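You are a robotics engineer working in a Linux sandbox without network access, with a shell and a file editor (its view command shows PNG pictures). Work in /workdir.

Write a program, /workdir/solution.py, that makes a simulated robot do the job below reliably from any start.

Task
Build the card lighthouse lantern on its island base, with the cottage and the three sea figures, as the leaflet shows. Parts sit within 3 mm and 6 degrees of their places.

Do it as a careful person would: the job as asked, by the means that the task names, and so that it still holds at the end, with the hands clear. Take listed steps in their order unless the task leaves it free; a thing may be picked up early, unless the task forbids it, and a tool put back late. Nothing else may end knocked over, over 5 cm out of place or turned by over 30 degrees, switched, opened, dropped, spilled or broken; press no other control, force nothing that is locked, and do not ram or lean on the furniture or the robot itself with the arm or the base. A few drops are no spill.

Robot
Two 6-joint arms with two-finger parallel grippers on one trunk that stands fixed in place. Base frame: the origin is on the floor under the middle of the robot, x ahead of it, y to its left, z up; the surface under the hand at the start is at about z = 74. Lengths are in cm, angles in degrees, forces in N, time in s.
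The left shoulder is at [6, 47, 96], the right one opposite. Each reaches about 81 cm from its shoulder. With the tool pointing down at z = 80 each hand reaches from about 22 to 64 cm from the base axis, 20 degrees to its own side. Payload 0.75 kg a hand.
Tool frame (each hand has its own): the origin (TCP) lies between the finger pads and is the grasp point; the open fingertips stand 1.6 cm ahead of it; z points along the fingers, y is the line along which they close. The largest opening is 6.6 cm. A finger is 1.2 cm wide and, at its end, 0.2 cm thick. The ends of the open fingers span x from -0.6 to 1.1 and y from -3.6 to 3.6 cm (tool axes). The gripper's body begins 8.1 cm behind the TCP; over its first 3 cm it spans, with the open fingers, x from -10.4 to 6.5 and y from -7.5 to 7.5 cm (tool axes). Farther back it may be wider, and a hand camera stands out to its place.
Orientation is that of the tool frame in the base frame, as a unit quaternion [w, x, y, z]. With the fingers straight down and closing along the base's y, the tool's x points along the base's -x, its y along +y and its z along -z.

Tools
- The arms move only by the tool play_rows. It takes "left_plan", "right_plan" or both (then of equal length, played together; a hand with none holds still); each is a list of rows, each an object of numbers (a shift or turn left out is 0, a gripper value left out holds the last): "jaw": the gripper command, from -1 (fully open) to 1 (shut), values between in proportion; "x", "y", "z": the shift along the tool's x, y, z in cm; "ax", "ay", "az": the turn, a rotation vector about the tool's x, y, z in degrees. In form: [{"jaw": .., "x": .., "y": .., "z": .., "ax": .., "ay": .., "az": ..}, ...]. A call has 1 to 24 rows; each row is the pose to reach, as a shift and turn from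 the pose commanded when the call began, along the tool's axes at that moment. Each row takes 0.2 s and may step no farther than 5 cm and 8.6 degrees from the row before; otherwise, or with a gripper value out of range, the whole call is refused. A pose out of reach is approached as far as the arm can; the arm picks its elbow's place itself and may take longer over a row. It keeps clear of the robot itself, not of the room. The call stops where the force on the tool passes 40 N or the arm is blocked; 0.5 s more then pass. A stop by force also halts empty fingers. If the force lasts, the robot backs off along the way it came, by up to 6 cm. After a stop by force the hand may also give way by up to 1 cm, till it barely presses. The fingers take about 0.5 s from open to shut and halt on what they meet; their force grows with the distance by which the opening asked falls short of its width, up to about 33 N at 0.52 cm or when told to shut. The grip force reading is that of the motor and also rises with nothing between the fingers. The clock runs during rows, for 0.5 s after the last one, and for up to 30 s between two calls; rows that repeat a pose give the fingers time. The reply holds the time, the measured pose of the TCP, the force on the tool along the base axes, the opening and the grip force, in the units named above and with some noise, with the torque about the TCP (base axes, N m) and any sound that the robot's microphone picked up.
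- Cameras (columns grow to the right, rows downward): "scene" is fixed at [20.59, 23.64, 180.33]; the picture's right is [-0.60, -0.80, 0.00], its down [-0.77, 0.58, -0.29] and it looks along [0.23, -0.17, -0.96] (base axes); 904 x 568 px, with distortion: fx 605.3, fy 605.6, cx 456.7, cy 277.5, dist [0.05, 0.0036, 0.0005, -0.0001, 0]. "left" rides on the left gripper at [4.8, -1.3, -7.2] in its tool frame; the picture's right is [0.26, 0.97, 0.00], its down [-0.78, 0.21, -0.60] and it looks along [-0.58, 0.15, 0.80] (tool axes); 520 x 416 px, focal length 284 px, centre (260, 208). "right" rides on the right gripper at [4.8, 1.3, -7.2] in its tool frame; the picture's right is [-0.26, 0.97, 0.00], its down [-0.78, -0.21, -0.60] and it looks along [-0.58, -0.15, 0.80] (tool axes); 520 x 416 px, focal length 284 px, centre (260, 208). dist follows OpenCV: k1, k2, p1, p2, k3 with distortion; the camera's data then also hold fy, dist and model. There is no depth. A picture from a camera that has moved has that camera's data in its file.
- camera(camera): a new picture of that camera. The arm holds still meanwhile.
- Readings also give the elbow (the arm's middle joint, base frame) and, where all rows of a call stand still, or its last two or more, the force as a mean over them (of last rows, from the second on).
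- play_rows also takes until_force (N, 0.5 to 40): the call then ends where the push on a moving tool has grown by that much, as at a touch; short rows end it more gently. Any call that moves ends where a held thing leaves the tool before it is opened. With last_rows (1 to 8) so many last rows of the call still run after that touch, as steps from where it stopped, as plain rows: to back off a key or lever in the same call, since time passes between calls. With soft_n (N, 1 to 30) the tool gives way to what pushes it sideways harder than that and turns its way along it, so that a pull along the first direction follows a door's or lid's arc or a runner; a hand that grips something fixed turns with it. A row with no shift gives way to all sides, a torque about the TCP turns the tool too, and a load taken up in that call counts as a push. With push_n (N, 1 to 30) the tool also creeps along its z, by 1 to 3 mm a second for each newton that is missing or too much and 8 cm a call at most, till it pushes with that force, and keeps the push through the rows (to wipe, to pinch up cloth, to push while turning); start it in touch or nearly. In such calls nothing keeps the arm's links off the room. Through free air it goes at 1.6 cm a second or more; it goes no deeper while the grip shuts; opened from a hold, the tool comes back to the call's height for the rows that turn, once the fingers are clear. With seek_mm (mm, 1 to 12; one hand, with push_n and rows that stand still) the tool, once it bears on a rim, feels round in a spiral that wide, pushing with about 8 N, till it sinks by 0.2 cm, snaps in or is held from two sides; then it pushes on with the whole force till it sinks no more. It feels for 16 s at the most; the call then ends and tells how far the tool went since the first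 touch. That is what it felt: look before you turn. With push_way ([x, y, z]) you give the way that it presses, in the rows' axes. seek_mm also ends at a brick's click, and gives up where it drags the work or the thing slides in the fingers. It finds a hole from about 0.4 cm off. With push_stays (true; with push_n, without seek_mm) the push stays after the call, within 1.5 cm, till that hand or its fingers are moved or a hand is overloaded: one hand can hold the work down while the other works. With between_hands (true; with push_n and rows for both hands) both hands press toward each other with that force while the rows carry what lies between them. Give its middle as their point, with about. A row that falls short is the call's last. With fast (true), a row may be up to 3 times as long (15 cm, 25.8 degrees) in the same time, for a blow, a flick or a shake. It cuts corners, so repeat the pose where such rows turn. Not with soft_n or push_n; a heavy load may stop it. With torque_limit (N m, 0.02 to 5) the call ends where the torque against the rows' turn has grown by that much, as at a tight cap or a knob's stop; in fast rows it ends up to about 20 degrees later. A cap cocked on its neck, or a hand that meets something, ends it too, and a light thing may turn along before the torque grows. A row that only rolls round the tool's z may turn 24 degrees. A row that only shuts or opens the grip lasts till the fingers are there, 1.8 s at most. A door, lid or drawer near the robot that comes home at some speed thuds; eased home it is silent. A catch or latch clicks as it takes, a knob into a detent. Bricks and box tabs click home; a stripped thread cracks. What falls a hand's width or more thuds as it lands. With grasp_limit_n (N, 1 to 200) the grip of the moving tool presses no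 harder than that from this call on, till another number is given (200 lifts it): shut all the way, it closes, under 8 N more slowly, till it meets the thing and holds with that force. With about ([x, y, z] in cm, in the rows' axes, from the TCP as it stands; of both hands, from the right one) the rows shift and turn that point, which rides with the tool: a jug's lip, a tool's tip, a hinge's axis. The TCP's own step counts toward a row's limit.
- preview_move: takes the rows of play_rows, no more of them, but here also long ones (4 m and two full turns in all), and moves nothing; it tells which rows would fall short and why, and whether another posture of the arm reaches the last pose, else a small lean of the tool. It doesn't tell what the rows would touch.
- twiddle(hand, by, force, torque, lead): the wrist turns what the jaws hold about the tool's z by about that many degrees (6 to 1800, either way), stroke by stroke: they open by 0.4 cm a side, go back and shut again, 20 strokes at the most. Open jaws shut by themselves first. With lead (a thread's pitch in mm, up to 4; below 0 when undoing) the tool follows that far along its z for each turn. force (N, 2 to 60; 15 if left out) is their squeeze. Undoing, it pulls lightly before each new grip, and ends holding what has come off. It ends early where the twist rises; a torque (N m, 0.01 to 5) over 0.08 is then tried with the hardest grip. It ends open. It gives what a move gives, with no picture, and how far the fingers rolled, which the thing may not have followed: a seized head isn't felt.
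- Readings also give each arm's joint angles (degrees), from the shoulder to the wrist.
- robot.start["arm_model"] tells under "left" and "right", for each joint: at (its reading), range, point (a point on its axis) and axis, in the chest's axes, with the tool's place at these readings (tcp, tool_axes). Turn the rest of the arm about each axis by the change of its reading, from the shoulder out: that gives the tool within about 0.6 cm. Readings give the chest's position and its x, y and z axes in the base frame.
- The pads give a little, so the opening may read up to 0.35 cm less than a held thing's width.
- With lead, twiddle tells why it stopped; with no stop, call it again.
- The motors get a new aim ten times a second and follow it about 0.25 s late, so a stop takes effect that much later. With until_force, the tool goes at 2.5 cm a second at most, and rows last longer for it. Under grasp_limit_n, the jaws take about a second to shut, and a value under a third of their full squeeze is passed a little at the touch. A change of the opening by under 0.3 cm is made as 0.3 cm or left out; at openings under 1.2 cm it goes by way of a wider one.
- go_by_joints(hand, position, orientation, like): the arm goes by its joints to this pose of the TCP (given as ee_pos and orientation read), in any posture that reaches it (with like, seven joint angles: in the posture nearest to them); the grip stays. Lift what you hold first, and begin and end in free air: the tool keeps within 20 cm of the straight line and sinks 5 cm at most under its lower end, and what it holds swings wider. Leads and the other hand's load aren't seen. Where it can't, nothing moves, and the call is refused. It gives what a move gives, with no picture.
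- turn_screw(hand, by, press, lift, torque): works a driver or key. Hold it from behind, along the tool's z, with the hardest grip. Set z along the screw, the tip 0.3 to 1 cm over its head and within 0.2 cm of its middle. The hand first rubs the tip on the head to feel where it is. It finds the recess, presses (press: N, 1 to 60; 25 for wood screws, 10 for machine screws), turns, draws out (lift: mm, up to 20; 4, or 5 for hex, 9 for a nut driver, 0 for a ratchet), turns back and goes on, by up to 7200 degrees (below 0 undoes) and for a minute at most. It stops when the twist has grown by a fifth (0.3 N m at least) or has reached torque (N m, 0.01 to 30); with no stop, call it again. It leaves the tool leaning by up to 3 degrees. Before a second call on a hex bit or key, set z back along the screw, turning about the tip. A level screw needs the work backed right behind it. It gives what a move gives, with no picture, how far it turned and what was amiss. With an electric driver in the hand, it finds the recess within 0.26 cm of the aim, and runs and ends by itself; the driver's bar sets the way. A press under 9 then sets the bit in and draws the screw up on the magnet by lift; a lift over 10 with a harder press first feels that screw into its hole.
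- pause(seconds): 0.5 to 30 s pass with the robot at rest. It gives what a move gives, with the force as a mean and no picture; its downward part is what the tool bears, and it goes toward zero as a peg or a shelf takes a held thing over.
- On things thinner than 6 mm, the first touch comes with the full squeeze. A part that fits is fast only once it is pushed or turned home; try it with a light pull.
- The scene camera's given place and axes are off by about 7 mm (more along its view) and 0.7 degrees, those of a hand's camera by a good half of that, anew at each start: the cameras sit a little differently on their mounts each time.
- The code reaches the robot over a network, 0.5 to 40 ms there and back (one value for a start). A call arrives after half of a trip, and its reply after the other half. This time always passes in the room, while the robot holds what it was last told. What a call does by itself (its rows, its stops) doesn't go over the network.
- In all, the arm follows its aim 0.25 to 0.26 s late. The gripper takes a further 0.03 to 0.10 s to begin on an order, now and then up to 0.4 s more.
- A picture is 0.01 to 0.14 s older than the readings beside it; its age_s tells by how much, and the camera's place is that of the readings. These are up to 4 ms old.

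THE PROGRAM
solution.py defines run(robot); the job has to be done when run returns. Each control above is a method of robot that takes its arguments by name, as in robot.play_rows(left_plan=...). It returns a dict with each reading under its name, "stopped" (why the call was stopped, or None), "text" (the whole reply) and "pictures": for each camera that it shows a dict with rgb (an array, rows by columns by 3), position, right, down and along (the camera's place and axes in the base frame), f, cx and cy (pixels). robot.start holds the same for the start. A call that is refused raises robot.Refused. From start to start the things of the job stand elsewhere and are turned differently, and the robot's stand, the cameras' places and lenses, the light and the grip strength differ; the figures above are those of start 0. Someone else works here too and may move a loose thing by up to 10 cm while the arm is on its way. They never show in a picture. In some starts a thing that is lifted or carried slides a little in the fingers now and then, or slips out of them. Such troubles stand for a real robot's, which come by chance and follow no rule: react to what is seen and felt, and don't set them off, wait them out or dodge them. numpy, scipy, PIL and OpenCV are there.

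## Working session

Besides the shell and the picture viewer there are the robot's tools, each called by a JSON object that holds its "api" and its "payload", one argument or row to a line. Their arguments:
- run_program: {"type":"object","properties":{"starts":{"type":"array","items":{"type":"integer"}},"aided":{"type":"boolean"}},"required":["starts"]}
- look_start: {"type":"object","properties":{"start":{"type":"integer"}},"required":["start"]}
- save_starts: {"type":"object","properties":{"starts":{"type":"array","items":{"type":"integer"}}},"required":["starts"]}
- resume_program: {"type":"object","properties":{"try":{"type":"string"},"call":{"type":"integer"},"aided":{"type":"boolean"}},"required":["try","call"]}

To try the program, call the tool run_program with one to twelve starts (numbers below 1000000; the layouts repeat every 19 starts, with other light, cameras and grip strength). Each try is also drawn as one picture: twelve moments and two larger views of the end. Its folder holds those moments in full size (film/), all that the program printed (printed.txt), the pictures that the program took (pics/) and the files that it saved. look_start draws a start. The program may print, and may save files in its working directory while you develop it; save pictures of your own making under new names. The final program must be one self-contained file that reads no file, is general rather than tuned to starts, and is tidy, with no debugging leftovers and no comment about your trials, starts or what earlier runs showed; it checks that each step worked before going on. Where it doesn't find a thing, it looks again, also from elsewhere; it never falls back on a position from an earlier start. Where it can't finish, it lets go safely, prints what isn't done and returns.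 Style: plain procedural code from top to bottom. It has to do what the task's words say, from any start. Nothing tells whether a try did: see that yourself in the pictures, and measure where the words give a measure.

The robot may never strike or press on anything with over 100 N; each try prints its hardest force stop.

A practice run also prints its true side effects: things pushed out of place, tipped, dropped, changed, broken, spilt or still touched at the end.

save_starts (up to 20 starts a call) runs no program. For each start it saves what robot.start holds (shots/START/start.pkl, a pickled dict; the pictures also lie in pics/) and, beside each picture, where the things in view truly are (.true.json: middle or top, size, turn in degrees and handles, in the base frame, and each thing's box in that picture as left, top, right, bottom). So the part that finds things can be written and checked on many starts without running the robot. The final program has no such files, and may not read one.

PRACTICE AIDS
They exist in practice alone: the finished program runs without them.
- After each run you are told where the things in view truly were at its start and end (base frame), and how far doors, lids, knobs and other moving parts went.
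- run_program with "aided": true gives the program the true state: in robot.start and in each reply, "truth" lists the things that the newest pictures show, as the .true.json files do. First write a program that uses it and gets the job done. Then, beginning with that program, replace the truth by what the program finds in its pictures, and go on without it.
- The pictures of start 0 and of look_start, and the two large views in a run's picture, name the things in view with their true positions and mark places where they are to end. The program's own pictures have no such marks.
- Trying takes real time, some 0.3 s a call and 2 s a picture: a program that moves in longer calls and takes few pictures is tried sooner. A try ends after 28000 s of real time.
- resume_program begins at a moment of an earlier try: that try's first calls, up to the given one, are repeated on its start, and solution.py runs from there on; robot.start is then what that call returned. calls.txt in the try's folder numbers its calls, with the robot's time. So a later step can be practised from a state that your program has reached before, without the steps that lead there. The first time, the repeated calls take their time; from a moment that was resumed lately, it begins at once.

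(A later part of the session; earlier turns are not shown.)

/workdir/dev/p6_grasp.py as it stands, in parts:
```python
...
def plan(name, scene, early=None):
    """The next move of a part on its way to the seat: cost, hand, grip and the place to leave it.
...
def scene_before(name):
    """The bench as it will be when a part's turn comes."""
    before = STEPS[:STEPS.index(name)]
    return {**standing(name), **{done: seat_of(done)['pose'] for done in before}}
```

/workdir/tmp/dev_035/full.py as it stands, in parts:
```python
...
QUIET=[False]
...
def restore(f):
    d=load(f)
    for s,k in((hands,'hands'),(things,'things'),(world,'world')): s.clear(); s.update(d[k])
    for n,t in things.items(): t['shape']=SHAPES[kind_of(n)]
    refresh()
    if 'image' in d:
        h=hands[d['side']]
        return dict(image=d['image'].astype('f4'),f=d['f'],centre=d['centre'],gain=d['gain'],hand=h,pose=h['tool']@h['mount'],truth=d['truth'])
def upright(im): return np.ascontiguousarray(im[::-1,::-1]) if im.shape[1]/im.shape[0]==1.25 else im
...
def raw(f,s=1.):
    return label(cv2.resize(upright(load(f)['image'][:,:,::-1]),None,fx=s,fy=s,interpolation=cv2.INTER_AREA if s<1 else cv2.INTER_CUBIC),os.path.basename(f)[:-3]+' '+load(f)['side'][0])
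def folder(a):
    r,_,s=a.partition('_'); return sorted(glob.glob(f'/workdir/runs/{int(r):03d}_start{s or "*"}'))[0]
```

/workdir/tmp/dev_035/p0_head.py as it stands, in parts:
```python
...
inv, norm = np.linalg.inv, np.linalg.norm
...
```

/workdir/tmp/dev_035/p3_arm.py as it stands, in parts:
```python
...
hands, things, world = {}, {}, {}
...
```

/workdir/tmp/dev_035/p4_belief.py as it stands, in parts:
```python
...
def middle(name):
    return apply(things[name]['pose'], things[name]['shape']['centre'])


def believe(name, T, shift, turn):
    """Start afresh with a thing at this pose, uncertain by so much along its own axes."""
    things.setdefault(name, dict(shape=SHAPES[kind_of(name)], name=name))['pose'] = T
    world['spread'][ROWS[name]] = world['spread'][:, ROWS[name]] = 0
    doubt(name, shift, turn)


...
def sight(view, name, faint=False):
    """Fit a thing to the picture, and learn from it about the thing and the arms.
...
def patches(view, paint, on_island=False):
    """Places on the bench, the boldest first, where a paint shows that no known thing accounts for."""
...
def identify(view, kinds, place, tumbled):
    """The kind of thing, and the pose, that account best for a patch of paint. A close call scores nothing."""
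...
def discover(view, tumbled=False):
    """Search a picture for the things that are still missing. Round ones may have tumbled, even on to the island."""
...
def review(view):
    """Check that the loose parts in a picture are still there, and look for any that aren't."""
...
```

```bash
cd /workdir; grep -E "glazing" runs/037_start214/log.txt | head -14 | cut -c1-170; head -40 runs/036_start214/calls.txt | cut -c1-60 | paste - - - -; echo; head -30 runs/037_start214/calls.txt | cut -c1-60 | paste - - - -; cat runs/036_start214/pics/003_*.json | head -c 600; ls runs/036_start214/pics | grep png | head -24 | tr '\n' ' '
```

```text
14|56|69   identify [60.00 -31.00 76.70] False glazing 0.07 0.06
29|92|102   identify [69.50 50.75 76.70] False glazing 0.10 0.06
29|92|105   identify [61.00 44.25 76.70] False glazing 0.10 0.09
29|92|155   identify [72.75 28.75 76.70] True glazing 0.92 0.45
29|92|155   sight left glazing 0.92 203 [0.01 0.02 -0.02 -0.01 0.24 -0.11] sd [0.39 0.39 0.36 4.00 4.00 4.00]
29|92|163 FOUND glazing [72.50 28.79 75.93] [0.87 0.36 91.38] 0.92 ([72.8, 28.7, 76.0], -64.0, 0)
29|92|168   outlook glazing 0.64
347|534|684   sight left glazing 0.82 242 [-0.01 -0.09 -0.01 -0.24 -0.97 -1.04] sd [0.17 0.08 0.10 0.77 0.63 3.81]
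351|538|687   sight left glazing 0.73 150 [0.03 -0.04 -0.01 0.06 -0.23 0.14] sd [0.07 0.05 0.06 0.37 0.36 2.82]
573|803|1064 PLAN glazing 0.64 left 40.00 True [54.29 4.27 90.38]
576|810|1068   sight left glazing 0.84 235 [-0.12 0.05 -0.00 -0.30 -0.24 0.61] sd [0.10 0.09 0.08 0.37 0.38 2.31]
576|810|1068   sight left glazing 0.87 240 [-0.01 0.01 0.01 -0.16 -0.16 0.53] sd [0.04 0.02 0.04 0.27 0.26 1.67]
580|814|1071   sight left glazing 0.75 196 [-0.01 0.00 0.00 -0.19 -0.13 -0.15] sd [0.05 0.05 0.05 0.25 0.24 1.37]
580|814|1071   sight left glazing 0.75 204 [-0.00 0.00 0.00 -0.13 -0.11 -0.16] sd [0.03 0.02 0.03 0.20 0.20 1.15]
1 1.3 s go_by_joints	2 2.0 s go_by_joints	3 4.0 s play_rows	4 5.7 s play_rows
5 5.7 s camera	6 28.1 s play_rows	7 28.1 s camera	8 42.1 s play_rows
9 42.1 s camera	10 48.4 s play_rows	11 48.4 s camera	12 64.7 s play_rows
13 66.6 s play_rows	14 66.6 s camera	15 77.6 s play_rows	16 77.6 s camera
17 85.1 s play_rows	18 85.1 s camera	19 89.6 s play_rows	20 89.6 s camera
21 91.8 s play_rows	22 93.8 s play_rows	23 93.8 s camera	24 96.2 s play_rows
25 96.2 s camera	26 102.5 s play_rows	27 102.5 s camera	28 107.8 s play_rows
29 107.8 s camera	30 141.9 s play_rows	31 143.0 s play_rows	32 143.1 s camera
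33 145.2 s go_by_joints	34 146.0 s go_by_joints	35 148.0 s pause	36 148.0 s camera
37 149.5 s go_by_joints	38 150.2 s go_by_joints	39 150.9 s go_by_joints	40 151.6 s go_by_joints

1 1.2 s go_by_joints	2 1.9 s go_by_joints	3 3.8 s play_rows	4 5.6 s play_rows
5 5.6 s camera	6 24.5 s play_rows	7 24.5 s camera	8 36.8 s play_rows
9 36.8 s camera	10 42.6 s play_rows	11 42.6 s camera	12 53.8 s play_rows
13 55.7 s play_rows	14 55.7 s camera	15 63.5 s play_rows	16 63.5 s camera
17 70.3 s play_rows	18 70.3 s camera	19 74.8 s play_rows	20 74.8 s camera
21 76.9 s play_rows	22 78.9 s play_rows	23 78.9 s camera	24 81.4 s play_rows
25 81.4 s camera	26 87.3 s play_rows	27 87.3 s camera	28 92.1 s play_rows
29 92.1 s camera	30 126.0 s play_rows		
000_left.png 000_right.png 000_scene.png 006_left.png 009_left.png 012_left.png 015_left.png 019_right.png 022_right.png 025_right.png 027_right.png 031_left.png 033_left.png 036_left.png 038_left.png 042_right.png 046_right.png 064_right.png 065_left.png 080_right.png 081_left.png 084_right.png 085_left.png 089_right.png cat: 'runs/036_start214/pics/003_*.json': No such file or directory
```

```bash
cd /workdir; grep -n "^def " dev/p4_belief.py dev/p5_plan.py dev/p3_arm.py | cut -c1-100 | awk -F: '{printf "%s:%s ", $2, $3} END{print ""}' | sed 's/def //g'; sed -n '/^def confirm/,$p' dev/p4_belief.py | grep -v "#DBG"
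```

```text
17:kind_of(name) 21:middle(name) 25:believe(name, T, shift, turn) 32:forget(name) 39:doubt(name, shift, turn) 43:doubt_grip(hand, scale=1) 51:floor(points) 60:ground(points) 70:afloat(kind, T) 76:gripper(T, opening) 81:holder_of(kind) 85:holders() 91:furniture() 99:scenery(hand, tool=None) 106:find_mount(hand, view) 117:snap(hand) 137:influence(name, hand, pivot) 148:correct(change) 158:learn(H, information, pull, bias) 166:pin(name, T, shift, turn) 173:settle(name) 181:sight(view, name, faint=False) 213:confirm(views, name, faint=False) 232:look(hand) 247:from_above(view, height, step) 255:peaks(grid, values, least, apart) 263:patches(view, paint, on_island=False) 277:discs(view) 291:screened(point) 296:attitudes(kind, tumbled) 308:identify(view, kinds, place, tumbled) 332:missing() 336:overlaps(kind, T) 344:island_fits(view) 360:find_island(view) 372:discover(view, tumbled=False) 399:loose() 405:vanished(view, name) 417:review(view) 3:hull(points, margin) 11:box_corners(x0, x1, y0, y1, z0, z1) 23:pieces_of(opening, load=None) 35:pieces_now(hand) 39:clutter(poses) 46:standing(*left_out) 51:arm_points(hand, q, pieces) 59:clearance(T, pieces, points, grounded=True) 70:leaning(azimuth, lean) 75:raised(T, height) 79:detours(start, goal) 91:route(hand, goal) 116:travel(hand, goal) 127:widen(hand) 133:park(hand) 138:vantages(hand, target, distances, leans, avoid=np.zeros((0, 3))) 154:inspect(hand, target, distance, lean, nth, thorough) 166:survey() 17:give_up(reason) 21:other(hand) 25:chain(hand, q) 36:posture(hand, T) 49:strain(q) 58:misreading(hand, q) 64:true_tool(hand, q) 68:posture_for(hand, T) 76:strain_at(hand, T) 82:refresh() 90:take_readings(reply) 102:record(hand, command, reply) 111:glide(hand, command) 120:play(hand, commands, **options) 130:between(hand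, start, end, shift, turn) 137:drive(hand, path, pace=3.5) 148:astray(hand, T, focus) 153:come_in(hand, T, way=Z, length=1.5) 164:steer(hand, T, focus, tolerance, way=Z) 173:creep(hand, shift, point) 187:leverage(hand, point) 192:slant(hand, point) 197:nimble_step(hand, q, shift, point) 205:ease(hand, shift, point) 213:set_jaws(hand, opening, force=200) 
def confirm(views, name, faint=False):
    """Whether the pictures show a thing at or near the pose believed, or None if they can't tell.

    If one of them speaks against it, poses farther off are tried, and kept if more pictures bear them out.
    """
    verdicts = [sight(view, name, faint) for view in views]
    if False in verdicts:
        before = [(entry, dict(entry)) for entry in (world, *hands.values(), *things.values())]
        world['spread'] = world['spread'].copy()
        doubt(name, .3, 6)
        again = [sight(views[k], name) for k in np.argsort([verdict is not False for verdict in verdicts])]
        if again.count(True) > verdicts.count(True):
            return True
        for entry, old in before:
            entry.update(old)
    return True if True in verdicts else False if False in verdicts else None


def look(hand):
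    """A picture, with the camera's pose corrected by the island where that shows."""
    view = snap(hand)
    if 'island' in things:
        sight(view, 'island')
    return view


# ---------------------------------------------------------------- searching

MARKS = dict(navy=('gallery', 'glazing', 'roof'), red=('drum1', 'drum3', 'drum5', 'dome'), gable=('gable',),
             whale=('whale',), amber=('seahorse',), wall=('wall', 'boat'), white=('drum2', 'drum4'), yellow=('light',))
PLAIN = ('table', 'mat', 'tan', 'finger', 'sand')


def from_above(view, height, step):
    """A grid over the bench at some height, which of its points the picture shows, their pixels and their colours."""
    grid = np.stack(np.meshgrid(np.arange(20, 86, step), np.arange(-58, 62, step), [height]), -1)[:, :, 0]
    pixels, depth = project(view, grid)
    near = in_frame(view, pixels, 2) & (depth > 3) & (norm(grid - view['pose'][:3, 3], axis=-1) < 52)
    return grid, near, pixels, sample(cv2.GaussianBlur(view['image'], (0, 0), .8), pixels)


def peaks(grid, values, least, apart):
    places = []
    while values.max() > least and len(places) < 7:
        places.append(grid.reshape(-1, 3)[values.argmax()])
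        values[norm(grid - places[-1], axis=-1) < apart] = 0
    return places


def patches(view, paint, on_island=False):
    """Places on the bench, the boldest first, where a paint shows that no known thing accounts for."""
    deck = ('sea', 'sand', 'foam') * on_island
    grid, near, pixels, colours = from_above(view, MAT + 1.8, .25)
    seen = tint(colours[near] / view['gain'])
    miss = norm(seen[:, None] - tint(COLOURS[[PAINT_NAMES.index(p) for p in (paint,) + PLAIN + deck]] * .8), axis=-1)
    near[near] = (miss.argmin(1) == 0) & (miss[:, 0] < .12 + .25 * norm(tint(np.float32(PAINT[paint]))[:2]))
    around = np.array([[0, 0], [3, 0], [-3, 0], [0, 3], [0, -3]])
    shown = cast(view, pixels[near][:, None] + around, scenery(view['hand']))[2]
    near[near] = np.isin(shown, [PAINT_NAMES.index(p) for p in ('table', 'mat', 'wood') + deck]).all(1)
    blur, apart = (16, 12) if paint == 'sea' else (4.5, 4)
    return peaks(grid, cv2.GaussianBlur(near.astype(np.float32), (0, 0), blur), .1, apart)


def discs(view):
    """Places under circles as wide as a drum's top. A white drum has little colour to tell it from the table."""
    step, height = .15, DRUM['height'] + DRUM['spigot']
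    grid, near, _, colours = from_above(view, TABLE + height, step)
    dy, dx = np.gradient(np.log(colours + 12) @ OPPONENT, axis=(0, 1))
    grain = ((dx + 1j * dy) ** 2).sum(-1)
    grain *= near / (abs(grain) + 1e-4)
    offsets = step * (np.arange(-20, 21) + 1j * np.arange(-20, 21)[:, None])
    rim = (1.6 < abs(offsets)) & (abs(offsets) < 2.9)
    radial = rim * np.exp(2j * np.angle(offsets)) / rim.sum()
    roundness = sum(cv2.filter2D(part(grain), -1, part(radial)) for part in (np.real, np.imag))
    return [top - height / 2 * Z for top in peaks(grid, roundness, .42, 4)]


def screened(point):
    """Whether a point is so far under the leaflet or the robot's beam that no part can be there."""
    return ground(point + np.outer((-1.5, 1.5), Y)).max() > floor(point) + 3


def attitudes(kind, tumbled):
    """The ways in which a kind of thing may rest: its turn, and how unsure that is."""
    if kind in CARDS:
        return [(pose(turn=turn_of(things['island']['pose'])), (1, 1.5, 5))]
    if kind == 'roof':
        return [(pose(turn=yaw * Z), (4, 4, 12)) for yaw in range(0, 180, 30)]
    if not tumbled:
        return [(pose(), (9, 9, .5))]
    return [(pose(turn=yaw * Z) @ pose(turn=tilt * Y), (12, 12, 16))
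            for tilt, count in ((28, 4), (90, 8), (180, 1)) for yaw in np.arange(count) * 360 / count]


def identify(view, kinds, place, tumbled):
    """The kind of thing, and the pose, that account best for a patch of paint. A close call scores nothing."""
    bodies, results = scenery(view['hand']), []
    for kind in kinds:
        shape = SHAPES[kind]
        for T, turn in attitudes(kind, tumbled):
            height = floor(place) + shape['centre'][2] * T[2, 2] - apply(T, shape['points'])[:, 2].min()
            ray = place - view['pose'][:3, 3]
            pivot = place + ray * (height - place[2]) / ray[2]
            T = pose(pivot - apply(T, shape['centre'])) @ T
            for spread in (spread_of((1.1, 1.1, .3), turn), spread_of((.3, .3, .25), np.divide(turn, 2))):
                movers = [body(shape, T)] + [body(SHAPES[holder_of(kind)], T)] * (kind in CARDS)
                found = fit(view, movers, bodies, apply(T, shape['centre']), spread)
                T = found['motion'] @ T
                if found['share'] < .25:
                    break
            score = found['share'] * found['count'] / (found['count'] + 10) / (1 + (afloat(kind, T) / 2.2) ** 4)
            results.append((score, kind, T))
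    score, kind, T = max(results, key=lambda result: result[0])
    rival = max((result[0] for result in results if result[1] != kind), default=0)
    return score * (score > rival + .12), kind, T


def missing():
    return [name for name in ('island',) + STEPS if name not in things]


def overlaps(kind, T):
    """Whether a thing of this kind at pose T would stand in a known part or in the leaflet."""
    centre = apply(T, SHAPES[kind]['centre'])
    distances = [norm((apply(things[name]['pose'], things[name]['shape']['points'][::7]) - centre)[:, :2], axis=1).min()
                 for name in things if name != 'island']
    return min(distances, default=np.inf) < (2.5 if kind in CARDS else 1) or screened(centre)


def island_fits(view):
    """Poses of the island and its mat that suit the patches of sea in a picture, with their scores."""
    others = gripper(view['hand']['tool'], view['hand']['opening']) + [body(SHAPES['table'], pose(-5 * Z))]
    for place in patches(view, 'sea')[:3]:
        for yaw, along in ((0, 0), (0, -6), (0, 6), (30, 0), (-30, 0)):
            T = pose((*place[:2], MAT), yaw * Z) @ pose((3, along, 0))
            for shift, turn in (((3, 3, .6), (1.5, 1.5, 12)), (1, 3), (.4, 1.5)):
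                movers = [body(SHAPES[kind], T) for kind in ('island', 'mat')]
                found = fit(view, movers, others, T[:3, 3], spread_of(shift, turn))
                T = found['motion'] @ T
                if found['share'] < .2:
                    break
            yield found['share'] * found['count'] / (found['count'] + 30), T


def find_island(view):
    """The island lies level on the mat, so any other tilt or height of it in a picture is the arm's error."""
    T = next((T for score, T in island_fits(view) if score > .6), None)
    if T is not None:
        believe('island', pose((*T[:2, 3], MAT), heading(T[:, 0]) * Z), (3, 3, .01), (.03, .03, 6))
        level_pose, information = things['island']['pose'], inv(spread_of(.2, .7))
        learn(influence('island', view['hand'], level_pose[:3, 3]), information, information @ gap(T, level_pose),
              np.zeros((6, 6)))
        sight(view, 'island')
        expose(view, scenery(view['hand']))


def discover(view, tumbled=False):
    """Search a picture for the things that are still missing. Round ones may have tumbled, even on to the island."""
    if 'island' not in things:
        find_island(view)
    for paint, kinds in MARKS.items():
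        if 'island' not in things or not any(kind_of(name) in kinds for name in missing()):
            continue
        rolls = tumbled and kinds[0] in ROUND
        for place in (discs(view) if paint == 'white' and not tumbled else []) + patches(view, paint, rolls):
            known = [thing for name, thing in things.items() if name != 'island' or not rolls]
            explained = cast(view, project(view, place[None])[0], known)[3][0] >= 0
            if explained or screened(place) or (kinds[0] in CARDS and ground(place) != MAT and place[1] > 0):
                continue
            score, kind, T = identify(view, kinds, place, rolls)
            if score < .55 or overlaps(kind, T):
                continue
            names = [name for name in STEPS if kind_of(name) == kind]
            name = min(names, key=lambda n: things[n]['score'] if n in things else 0)
            if name in things and things[name]['score'] > score - .05:
                continue
            believe(name, T, *(((.3, .3, .05), (.5, 1, 2)) if kind in CARDS else (.35, 4)))
            things[name].update(score=score, racked=kind in CARDS)
            sight(view, name)
            if kind not in CARDS:
                settle(name)


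def loose():
    """The parts that lie about."""
    held = [hand['load'] for hand in hands.values()]
    return [name for name in STEPS if name in things and name not in held and not things[name].get('seated')]


def vanished(view, name):
    """Whether a picture shows the bare bench where a thing should be."""
    bodies, points = scenery(view['hand']), apply(things[name]['pose'], things[name]['shape']['points'][::3])
    pixels = project(view, .8 * points[:, None] + .2 * middle(name))[0]
    there, gone = (tint(cast(view, pixels, shown)[1]) for shown in (bodies, [b for b in bodies if b['name'] != name]))
    seen = tint(sample(view['image'], pixels))
    telling = in_frame(view, pixels, 3) & (norm(there - gone, axis=-1) > .15)
    votes = (norm(seen - gone, axis=-1) < norm(seen - there, axis=-1))[telling]
    return len(votes) > 20 and votes.mean() > .7


def review(view):
    """Check that the loose parts in a picture are still there, and look for any that aren't."""
    for name in loose():
        if norm(middle(name) - view['pose'][:3, 3]) < 36 and confirm([view], name) is False and vanished(view, name):
            forget(name)
    discover(view)
```

```bash
cd /workdir; sed -n '/^def inspect/,$p' dev/p5_plan.py | grep -v "#DBG"; sed -n '/^def settle/,/^def confirm/p' dev/p4_belief.py | grep -v "#DBG"; cat dev/full.py; grep -n -E "PIC (9|1[0-3]) |^29\|" runs/037_start214/log.txt | cut -c1-130 | head -30
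```

```text
def inspect(hand, target, distance, lean, nth, thorough):
    """Search a place on the bench with a hand's camera, if the hand can get a view of it."""
    options = vantages(hand, np.array(target), (distance, distance + 5), (lean, lean + 15))
    if options:
        travel(hand, posture_for(hand, options[min(nth, len(options) - 1)][1]))
        widen(hand)
        view = look(hand)
        review(view)
        if thorough:
            discover(view, tumbled=True)


def survey():
    """Look where parts were last, then over the whole bench from ever new places, until all are found."""
    rounds = [(32, 5, 0, ((52, 8), (36, 12), (38, 36), (62, 34))),
              (24, 0, 0, ((52, 18), (34, 6), (34, 28), (46, 42), (62, 6), (66, 28))),
              (26, 20, 3, ((48, 10), (32, 18), (40, 44), (62, 16), (64, 42)))]
    while world['leads']:
        lead = world['leads'].pop()
        for distance, lean, nth in ((30, 5, 0), (26, 15, 4)):
            if missing():
                inspect(hands['left' if lead[1] > -3 else 'right'], lead, distance, lean, nth, nth > 0)
    for number, (distance, lean, nth, spots) in enumerate(rounds):
        for hand in hands.values():
            for x, y in spots:
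                if missing():
                    park(other(hand))
                    inspect(hand, (x, y * np.sign(hand['shoulder'][1]), MAT), distance, lean, nth, number > 0)
    world['leads'].clear()


def settle(name):
    """Learn that a loose part rests on the floor."""
    T, H = things[name]['pose'], np.zeros((6, len(world['spread'])))
    H[:, ROWS[name]] = about(T[:3, 3], middle(name)) @ np.kron(np.eye(2), T[:3, :3])
    information = np.diag([0, 0, .12 ** -2, 0, 0, 0])
    learn(H, information, -afloat(kind_of(name), T) * information[2], np.zeros((6, 6)))


def sight(view, name, faint=False):
    """Fit a thing to the picture, and learn from it about the thing and the arms.

    Returns whether it is there, or None if the picture can't show it. A faint thing has lost edges to glare or shade.
    """
    hand, pivot = view['hand'], middle(name)
    view['pose'] = hand['tool'] @ hand['mount']
    bodies = scenery(hand)
    movers, others = [b for b in bodies if b['name'] == name], [b for b in bodies if b['name'] != name]
    visible = len(outline(view, movers, others, 4, PROFILE[::5])[0])
    if visible < 14:
        return None
    H = influence(name, hand, pivot)
    expected = H @ world['spread'] @ H.T
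    spread = 2.5 * expected + spread_of(.04, .2)
    ray = pivot - view['pose'][:3, 3]
    lever = np.radians(things[name]['shape']['radius'] / 2)
    blur = np.sqrt(np.trace(spread[:3, :3]) + np.trace(spread[3:, 3:]) * lever ** 2)
    found = fit(view, movers, others, pivot, spread, blur * view['f'] / norm(ray) > 4)
    surprise = found['step'] @ np.linalg.solve(4 * expected + spread_of(.12, 1.5), found['step'])
    if found['share'] < (.38 if faint else .45 if name in LATTICED else .6) or found['count'] < 12 or surprise > 14:
        return False if visible >= 30 else None
    information = inv(found['spread'])
    bias = spread_of(.012, .08 if name == 'island' else .3)
    bias[:3, :3] += np.outer(ray, ray) * (.001 if name == 'island' else .004) ** 2
    learn(H, information - inv(spread), information @ found['step'], bias)
    view['pose'] = hand['tool'] @ hand['mount']
    return True


def confirm(views, name, faint=False):
# dev loader: whole program without hooks; restore() a saved state
import os,sys,pickle,json,time,glob
sys.path.insert(0,'/workdir/dev'); sys.path.insert(0,'/workdir/tmp')
import build
from zoom import pack,load
QUIET=[False]
def _fmt(x):
    if isinstance(x,(float,np.floating)): return f'{x:.2f}'
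    if isinstance(x,np.ndarray): return '['+' '.join(f'{v:.2f}' for v in x.ravel())+']'
    return str(x)
def note(*a):
    if not QUIET[0]: print(*map(_fmt,a))
def keep(v): pass
def truth(n): return None
exec(compile(build.source(main=None,hooks=False),'sol','exec'))
np.set_printoptions(precision=2,suppress=True,linewidth=170)
def restore(f):
    d=load(f)
    for s,k in((hands,'hands'),(things,'things'),(world,'world')): s.clear(); s.update(d[k])
    for n,t in things.items(): t['shape']=SHAPES[kind_of(n)]
    refresh()
    if 'image' in d:
        h=hands[d['side']]
        return dict(image=d['image'].astype('f4'),f=d['f'],centre=d['centre'],gain=d['gain'],hand=h,pose=h['tool']@h['mount'],truth=d['truth'])
def upright(im): return np.ascontiguousarray(im[::-1,::-1]) if im.shape[1]/im.shape[0]==1.25 else im
def overlay(view,movers,others,s=1.,box=None,reach=2.5):
    im=cv2.resize(view['image'][:,:,::-1].astype('u1'),None,fx=s,fy=s,interpolation=cv2.INTER_CUBIC)
    pts,n,off,g,w=edge_offsets(view,movers,others,reach,3)
    for p,o,gg in zip(project(view,pts)[0],off,g):
        col=(0,255,0) if gg>.3 and abs(o)<1.2 else (0,0,255)
        cv2.circle(im,tuple(int(v) for v in ((p+.5)*s-.5)*16),int(16*(.6+s/8)),col,-1,cv2.LINE_AA,4)
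    if box is not None:
        if box is True:
            px=project(view,pts)[0]; box=(*(px.min(0)-12),*(px.max(0)+12)) if len(px) else (0,0,50,50)
        x0,y0,x1,y1=[max(0,int(v*s)) for v in box]; im=im[y0:y1,x0:x1]
    return np.ascontiguousarray(im[::-1,::-1]) if view['image'].shape[1]==520 else im
def show(view,names,s=1.,box=None):
    B=scenery(view['hand']); return overlay(view,[b for b in B if b['name'] in names],[b for b in B if b['name'] not in names],s,box)
def render(view,bodies):
    h,w=view['image'].shape[:2]; out=[]
    for y in range(0,h,16):
        out.append(cast(view,np.stack(np.meshgrid(np.arange(w)*1.,np.arange(y,min(h,y+16))*1.),-1),bodies)[1])
    return upright(np.vstack(out)[:,:,::-1].astype('u1'))
def label(im,t): im=np.ascontiguousarray(im); cv2.putText(im,str(t),(3,14),0,.5,(0,255,255),1,cv2.LINE_AA); return im
def raw(f,s=1.):
    return label(cv2.resize(upright(load(f)['image'][:,:,::-1]),None,fx=s,fy=s,interpolation=cv2.INTER_AREA if s<1 else cv2.INTER_CUBIC),os.path.basename(f)[:-3]+' '+load(f)['side'][0])
def folder(a):
    r,_,s=a.partition('_'); return sorted(glob.glob(f'/workdir/runs/{int(r):03d}_start{s or "*"}'))[0]
107:23|79|87 PIC 9 left [1.04 1.03 1.07]
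114:25|81|89 PIC 10 left [1.08 1.07 1.11]
122:27|87|93 PIC 11 left [1.14 1.14 1.19]
131:29|92|97 PIC 12 left [1.18 1.19 1.23]
132:29|92|97   sight left island 1.00 33 [-0.20 -0.01 -0.10 0.08 -0.06 -0.30] sd [0.25 0.13 0.24 0.28 0.28 0.28]
133:29|92|97   sight left drum1 0.89 96 [-0.02 -0.07 0.04 -0.33 -0.04 0.11] sd [0.10 0.05 0.08 0.36 0.43 1.20]
134:29|92|97   sight left drum3 0.84 144 [0.07 -0.03 -0.04 -0.12 0.32 -0.33] sd [0.07 0.05 0.09 0.56 0.54 2.10]
135:29|92|98   identify [59.50 50.75 76.70] False roof 0.07 0.01
136:29|92|100   identify [73.00 52.75 76.70] False gallery 0.16 0.14
137:29|92|101   identify [58.00 47.00 76.70] False roof 0.14 0.10
138:29|92|102   identify [69.50 50.75 76.70] False glazing 0.10 0.06
139:29|92|104   identify [54.75 49.50 76.70] False roof 0.13 0.10
140:29|92|105   identify [61.00 44.25 76.70] False glazing 0.10 0.09
141:29|92|106   identify [63.00 48.75 76.70] False roof 0.05 0.02
142:29|92|114   identify [59.50 50.75 76.70] True gallery 0.11 0.07
143:29|92|122   identify [57.00 47.50 76.70] True roof 0.15 0.11
144:29|92|130   identify [73.00 53.75 76.70] True gallery 0.24 0.10
145:29|92|137   identify [60.50 44.25 76.70] True gallery 0.15 0.14
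146:29|92|144   identify [63.25 49.25 76.70] True gallery 0.07 0.05
147:29|92|155   identify [72.75 28.75 76.70] True glazing 0.92 0.45
148:29|92|155   sight left glazing 0.92 203 [0.01 0.02 -0.02 -0.01 0.24 -0.11] sd [0.39 0.39 0.36 4.00 4.00 4.00]
149:29|92|163   identify [68.25 52.25 76.70] True gallery 0.24 0.12
150:29|92|163 FOUND island [52.03 -1.93 75.99] [-0.02 0.02 -0.08] None None
151:29|92|163 FOUND roof [33.57 -4.04 77.37] [-0.15 0.44 135.54] 0.88 ([34.0, -4.2, 77.4], 46.0, 0)
152:29|92|163 FOUND dome [39.73 5.21 76.79] [-0.84 -0.37 0.93] 0.67 ([40.2, 5.1, 76.8], 0.0, 0)
153:29|92|163 FOUND drum3 [61.28 30.84 76.47] [-0.47 -0.40 -1.48] 0.77 ([61.7, 30.8, 76.5], -175.0, 0)
154:29|92|163 FOUND drum5 [51.74 14.47 76.52] [-0.59 -0.80 0.58] 0.86 ([52.2, 14.4, 76.5], -132.0, 0)
155:29|92|163 FOUND gable a [59.90 -20.92 78.53] [-0.44 -0.75 0.26] 0.87 ([60.5, -21.0, 78.5], -90.0, 90)
156:29|92|163 FOUND drum2 [39.63 14.70 76.53] [0.08 -0.12 -0.36] 0.90 ([40.1, 14.6, 76.5], 115.0, 0)
157:29|92|163 FOUND gallery [31.95 25.39 75.88] [0.13 -0.42 0.65] 0.96 ([32.4, 25.3, 75.9], -87.0, 0)
```

```bash
cd /workdir; export OMP_NUM_THREADS=1; cat > tmp/r214.py <<'E'
import sys; sys.path.insert(0,'/workdir/dev')
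from full import *
QUIET[0]=True
for src in ('own','036'):
    v=restore(folder('37_214')+'/s012.pk')
    if src=='036':
        v['image']=cv2.imread(folder('36_214')+'/pics/038_left.png')[:,:,::-1].astype('f4')
    sight(v,'island'); review(v); print(src,'after plain pass', 'glazing' in things)
    discover(v,True)
    if 'glazing' in things:
        print(src,middle('glazing'),things['glazing']['pose'][:3,2],things['glazing']['score'],plan('glazing',scene_before('glazing'))[0])
cv2.imwrite('tmp/a.png',np.hstack([upright(cv2.imread(folder('36_214')+'/pics/038_left.png')),raw(folder('37_214')+'/s012.pk')]))
E
python tmp/r214.py
```

```text
own after plain pass False
own [72.5  28.79 75.93] [ 0.01 -0.01  1.  ] 0.9162366961147924 0.6379958576709983
036 after plain pass False
036 [72.57 28.77 75.91] [ 0.01 -0.    1.  ] 0.9028291326313553 0.6506021575705803
```

View /workdir/tmp/a.png

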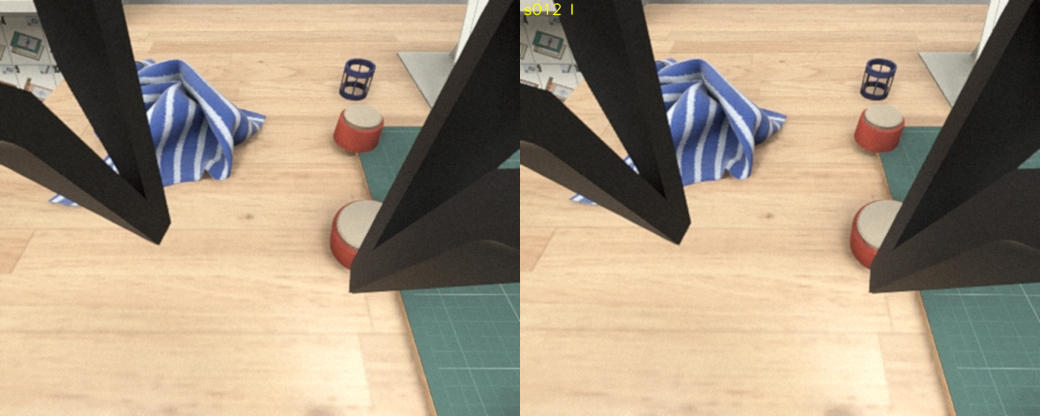

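```bash
cd /workdir; export OMP_NUM_THREADS=1; cat > tmp/r214.py <<'E'
import sys; sys.path.insert(0,'/workdir/dev')
import full
from full import *
QUIET[0]=True
orig=full.attitudes
for src in ('own','036'):
    v=restore(folder('37_214')+'/s012.pk')
    if src=='036':
        v['image']=cv2.imread(folder('36_214')+'/pics/038_left.png')[:,:,::-1].astype('f4')
    sight(v,'island'); review(v)
    place=[p for p in patches(v,'navy',True) if norm(p[:2]-(72.7,28.7))<2][0]
    out=[]
    for k in range(13):
        full.attitudes=lambda kind,t: [orig(kind,t)[k]]
        s,kind,T=identify(v,('glazing',),place,True); out.append(f'{s:.3f}/{T[2,2]:.1f}')
    full.attitudes=orig
    print(src,*out)
    believe('glazing',T,.35,4); print(' inverted', middle('glazing'), plan('glazing',scene_before('glazing'))[0])
E
python tmp/r214.py; grep -n "LATTICED" dev/p*.py | head
```

```text
own 0.901/1.0 0.916/1.0 0.441/0.8 0.901/1.0 0.388/-0.6 0.532/-0.0 0.505/-0.0 0.595/-0.1 0.342/0.5 0.536/0.0 0.508/0.0 0.578/0.1 0.892/-1.0
 inverted [72.72 28.71 75.79] inf
036 0.889/1.0 0.901/1.0 0.903/1.0 0.899/1.0 0.562/0.1 0.517/-0.0 0.475/0.0 0.544/-0.1 0.753/-0.6 0.409/0.0 0.474/0.0 0.573/0.1 0.895/-1.0
 inverted [72.74 28.71 75.79] inf
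dev/p4_belief.py:5:LATTICED = ('gallery', 'glazing')
dev/p4_belief.py:202:    if found['share'] < (.38 if faint else .45 if name in LATTICED else .6) or found['count'] < 12 or surprise > 14:
```

```bash
cd /workdir; sed -n 1,232p dev/p3_arm.py | grep -v "#DBG" | grep -v '^$'; sed -n 25,40p dev/p4_belief.py
```

```text
# ---------------------------------------------------------------- the arms
LINKS = ((0, 0, 0), (0, 0, 0), (5.95, 0, 30), (0, 0, 30), (0, 0, 0), (0, 0, 0))
AXES = (Z, Y, Y, Z, Y, Z)
WRIST = 19.98
LOWEST = np.array([-120, -60, 27, -150, 9, -170])
HIGHEST = np.array([120, 69.5, 165, 150, 122, 170])
SAG = np.array([0, -1.6, -.45, 0, -.12, 0])
FRICTION = np.array([.17, 1.22, .36, .12, .23, .12])
NIMBLE = [0, 1, 4]
LEAST = np.array([.35, .6, .7, .7, .7, .7])
WIDEST = 6.6
hands, things, world = {}, {}, {}
def give_up(reason):
    raise RuntimeError(reason)
def other(hand):
    return hands['left' if hand['side'] == 'right' else 'right']
def chain(hand, q):
    """The tool's pose at these joint angles, and how it moves with each of them."""
    T, joints = pose(hand['shoulder']), []
    for link, axis, turn in zip(LINKS, AXES, q):
        T = T @ pose(link, turn * axis)
        joints.append((T[:3, :3] @ axis, T[:3, 3]))
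    T = T @ pose(WRIST * Z)
    axes, points = np.array(joints).swapaxes(0, 1)
    return T, np.c_[np.radians(np.cross(axes, T[:3, 3] - points)), axes].T
def posture(hand, T):
    """The joint angles, elbow up, for a pose of the tool."""
    wrist = T[:3, 3] - WRIST * T[:3, 2] - hand['shoulder']
    span, upper, fore = norm(wrist), norm(LINKS[2]), norm(LINKS[3])
    first, second = (np.degrees(np.arccos(min(1, (a * a + span * span - b * b) / (2 * a * span))))
                     for a, b in ((upper, fore), (fore, upper)))
    slope = heading((wrist[2], norm(wrist[:2])))
    lift = slope - first - heading(LINKS[2][::-2])
    R = (pose(turn=heading(wrist) * Z) @ pose(turn=(slope + second) * Y))[:3, :3].T @ T[:3, :3]
    return np.array([heading(wrist), lift, slope + second - lift, heading(R[:, 2]),
                     heading((R[2, 2], norm(R[:2, 2]))), heading((-R[2, 0], R[2, 1]))])
def strain(q):
    """How awkward a posture is; infinite where it can't be taken."""
    room = np.minimum(q - LOWEST, HIGHEST - q)
    if room.min() < 0:
        return np.inf
    nearness = np.maximum(1 - room / [30, 13, 40, 60, 28, 25], 0)
    return (nearness ** 2 + 3 * nearness ** 8).sum() + (q[3] / 150) ** 2
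def misreading(hand, q):
    """How the tool's true pose departs from its reading with each of the arm's unknown errors."""
    T, J = chain(hand, q)
    return np.c_[J, np.r_[T[:3, :3], np.zeros((3, 3))], np.eye(6, 3), np.eye(6)]
def true_tool(hand, q):
    return nudged(chain(hand, q)[0], misreading(hand, q) @ hand['error'])
def posture_for(hand, T):
    """The joint readings at which the tool truly has this pose."""
    q = posture(hand, T)
    for _ in range(2):
        q = posture(hand, nudged(T, -misreading(hand, q) @ hand['error']))
    return q
def strain_at(hand, T):
    """The strain with the tool at this pose, allowing for those errors of the arm that stay the same."""
    offsets, on_tool, at_base = np.split(hand['error'][:12], [6, 9])
    return strain(posture(hand, pose(-at_base) @ T @ pose(-on_tool)) - offsets)
def refresh():
    """Bring the tools, and what they hold, in line with the readings and the errors known so far."""
    for hand in hands.values():
        hand['tool'] = true_tool(hand, hand['q'])
        if hand['load']:
            things[hand['load']]['pose'] = hand['tool'] @ hand['grip']
def take_readings(reply):
    """The joint angles as read, improved by the finer reading of the tool's pose."""
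    for side, hand in hands.items():
        q = np.delete(reply[side + '_joint angles'], 2) * hand['signs']
        w, *vector = reply[side + '_orientation']
        T = pose(reply[side + '_ee_pos'], np.degrees(Rotation.from_quat([*vector, w]).as_rotvec()))
        reached, J = chain(hand, q)
        q += J.T @ np.linalg.solve(J @ J.T + spread_of(.25, 1.6), gap(T, reached))
        hand.update(q=q, opening=reply[side + '_opening'])
    refresh()
def record(hand, command, reply):
    """Note where a move has left the arm. After a stop its commanded pose is no longer known."""
    take_readings(reply)
    hand['command'] = None if reply['stopped'] else command
    if reply['stopped']:
        give_up(f"the {hand['side']} hand was stopped: {reply['stopped']}")
def glide(hand, command):
    """One even move of all joints, which also makes the commanded pose known."""
    command = np.minimum(command, HIGHEST)
    T = chain(hand, command)[0]
    record(hand, command, world['robot'].go_by_joints(
        hand=hand['side'], position=T[:3, 3].tolist(), like=np.insert(command * hand['signs'], 2, 0).tolist(),
        orientation=np.roll(Rotation.from_matrix(T[:3, :3]).as_quat(), 1).tolist()))
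def play(hand, commands, **options):
    """Send joint commands as rows, which count from the pose last commanded."""
    for first in range(0, len(commands), 24):
        batch, origin = commands[first:first + 24], inv(chain(hand, hand['command'])[0])
        steps = [origin @ chain(hand, command)[0] for command in batch]
        rows = [dict(zip(('x', 'y', 'z', 'ax', 'ay', 'az', 'jaw'), map(float, (*T[:3, 3], *turn_of(T), hand['jaw']))))
                for T in steps]
        record(hand, batch[-1], world['robot'].play_rows(**{hand['side'] + '_plan': rows}, **options))
def between(hand, start, end, shift, turn):
    """Postures on the way from one to another, at most so far apart."""
    J = [chain(hand, start + (end - start) * share)[1] @ (end - start) for share in (0, .5, 1)]
    count = int(max(max(norm(j[:3]) / shift, norm(j[3:]) / turn) for j in J)) + 1
    return list(np.linspace(start, end, count + 1)[1:])
def drive(hand, path, pace=3.5):
    """Go through postures. Each joint's command leads it by the friction that it has to overcome."""
    commands, before, way = [hand['command']], hand['q'], np.zeros(6)
    for q in path:
        for point in between(hand, before, q, pace, 2.2 * pace):
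            way = np.where(abs(q - before) > .15, np.sign(q - before), way)
            commands += between(hand, commands[-1], point + hand['sag'] + way * FRICTION, 4.5, 7.9)
        before = q
    play(hand, commands[1:])
def astray(hand, T, focus):
    """The way, along its own axes, that a frame on the tool has yet to go until the tool is at pose T."""
    return (inv(hand['tool'] @ focus) @ T @ focus)[:3, 3]
def come_in(hand, T, way=Z, length=1.5):
    """Back off with all joints, come to a pose in one move and settle: that repeats closely in spite of friction."""
    goal, near, back = (posture_for(hand, pose(distance * way) @ T) for distance in (0, 1.5, length))
    side = np.sign(near - goal + .3 * LEAST)
    back = goal + side * np.maximum(side * (back - goal), LEAST)
    glide(hand, back + hand['sag'] + np.sign(back - hand['q']) * FRICTION)
    glide(hand, goal + hand['sag'] - side * FRICTION)
    take_readings(world['robot'].pause(seconds=1.5))
    return goal - hand['q']
def steer(hand, T, focus, tolerance, way=Z):
    """Come in to a pose, adding a share of each miss to the commands, until a frame on the tool is within tolerance."""
    for gain in (.8, .6, .5, .4, .4, .4):
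        hand['sag'] = np.clip(hand['sag'] + gain * come_in(hand, T, way), SAG - 2, SAG + 2)
        if norm(astray(hand, T, focus) / tolerance) < 1:
            break
def creep(hand, shift, point):
    """Shift a point on the tool along a straight line. Joints with little way to go would stick: others stand in."""
    start = hand['q']
    shares = np.linspace(0, 1, int(norm(shift) / .45) + 2)
    path = np.array([posture_for(hand, pose(share * shift) @ hand['tool']) for share in shares]) - start
    idle = abs(path[-1]) < np.minimum(LEAST, .5 * abs(path[-1, 1:3]).max())
    idle[[0, 4]] = False
    J = np.diag([1, 1, 1, .05, .05, .05]) @ about(hand['tool'][:3, 3], point) @ chain(hand, start)[1]
    path[:, ~idle] += path[:, idle] @ (np.linalg.pinv(J[:, ~idle]) @ J[:, idle]).T
    path[:, idle] = 0
    commands = start + path + hand['sag'] + np.clip(path[-1] / .06, -1, 1) * FRICTION
    play(hand, between(hand, hand['command'], commands[0], 3, 6) + list(commands[1:]))
def leverage(hand, point):
    """How a point on the tool moves with each degree of each joint."""
    return (about(hand['tool'][:3, 3], point) @ chain(hand, hand['q'])[1])[:3]
def slant(hand, point):
    """The way that a point on the tool goes while the shoulder alone raises it by 1 cm."""
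    return leverage(hand, point)[:, 1] / leverage(hand, point)[2, 1]
def nimble_step(hand, q, shift, point):
    """The turns of waist, shoulder and wrist that shift a point on the tool. The elbow would jump, so it stays."""
    T, motions = chain(hand, q)
    J, step = (about(T[:3, 3], point) @ motions)[:3, NIMBLE], np.zeros(6)
    step[NIMBLE] = np.linalg.solve(J.T @ J + .002 * np.eye(3), J.T @ shift)
    return step * (abs(step) > (.02, .02, 0, 0, .1, 0))
def ease(hand, shift, point):
    """Shift a point on the tool a little, while friction holds the joints that have no part in it."""
    step, sag = nimble_step(hand, hand['q'], shift, point), np.r_[SAG[0], hand['sag'][1], SAG[2:]]
    glide(hand, hand['q'] + sag + step + np.sign(step) * FRICTION)
def set_jaws(hand, opening, force=200):
    hand['jaw'] = float(np.clip(1 - 2 * opening / WIDEST, -1, 1))
    play(hand, [hand['command']] * (7 if opening == 0 else 3), grasp_limit_n=force)
def believe(name, T, shift, turn):
    """Start afresh with a thing at this pose, uncertain by so much along its own axes."""
    things.setdefault(name, dict(shape=SHAPES[kind_of(name)], name=name))['pose'] = T
    world['spread'][ROWS[name]] = world['spread'][:, ROWS[name]] = 0
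    doubt(name, shift, turn)


def forget(name):
    """Strike out a thing that is not where it was believed to be; the search for it begins there."""
    note('FORGET', name, middle(name), truth(name))  #DBG
    world['leads'].append(middle(name) * (1, 1, 0) + MAT * Z)
    del things[name]


def doubt(name, shift, turn):
    world['spread'][ROWS[name], ROWS[name]] += spread_of(shift, turn)
```

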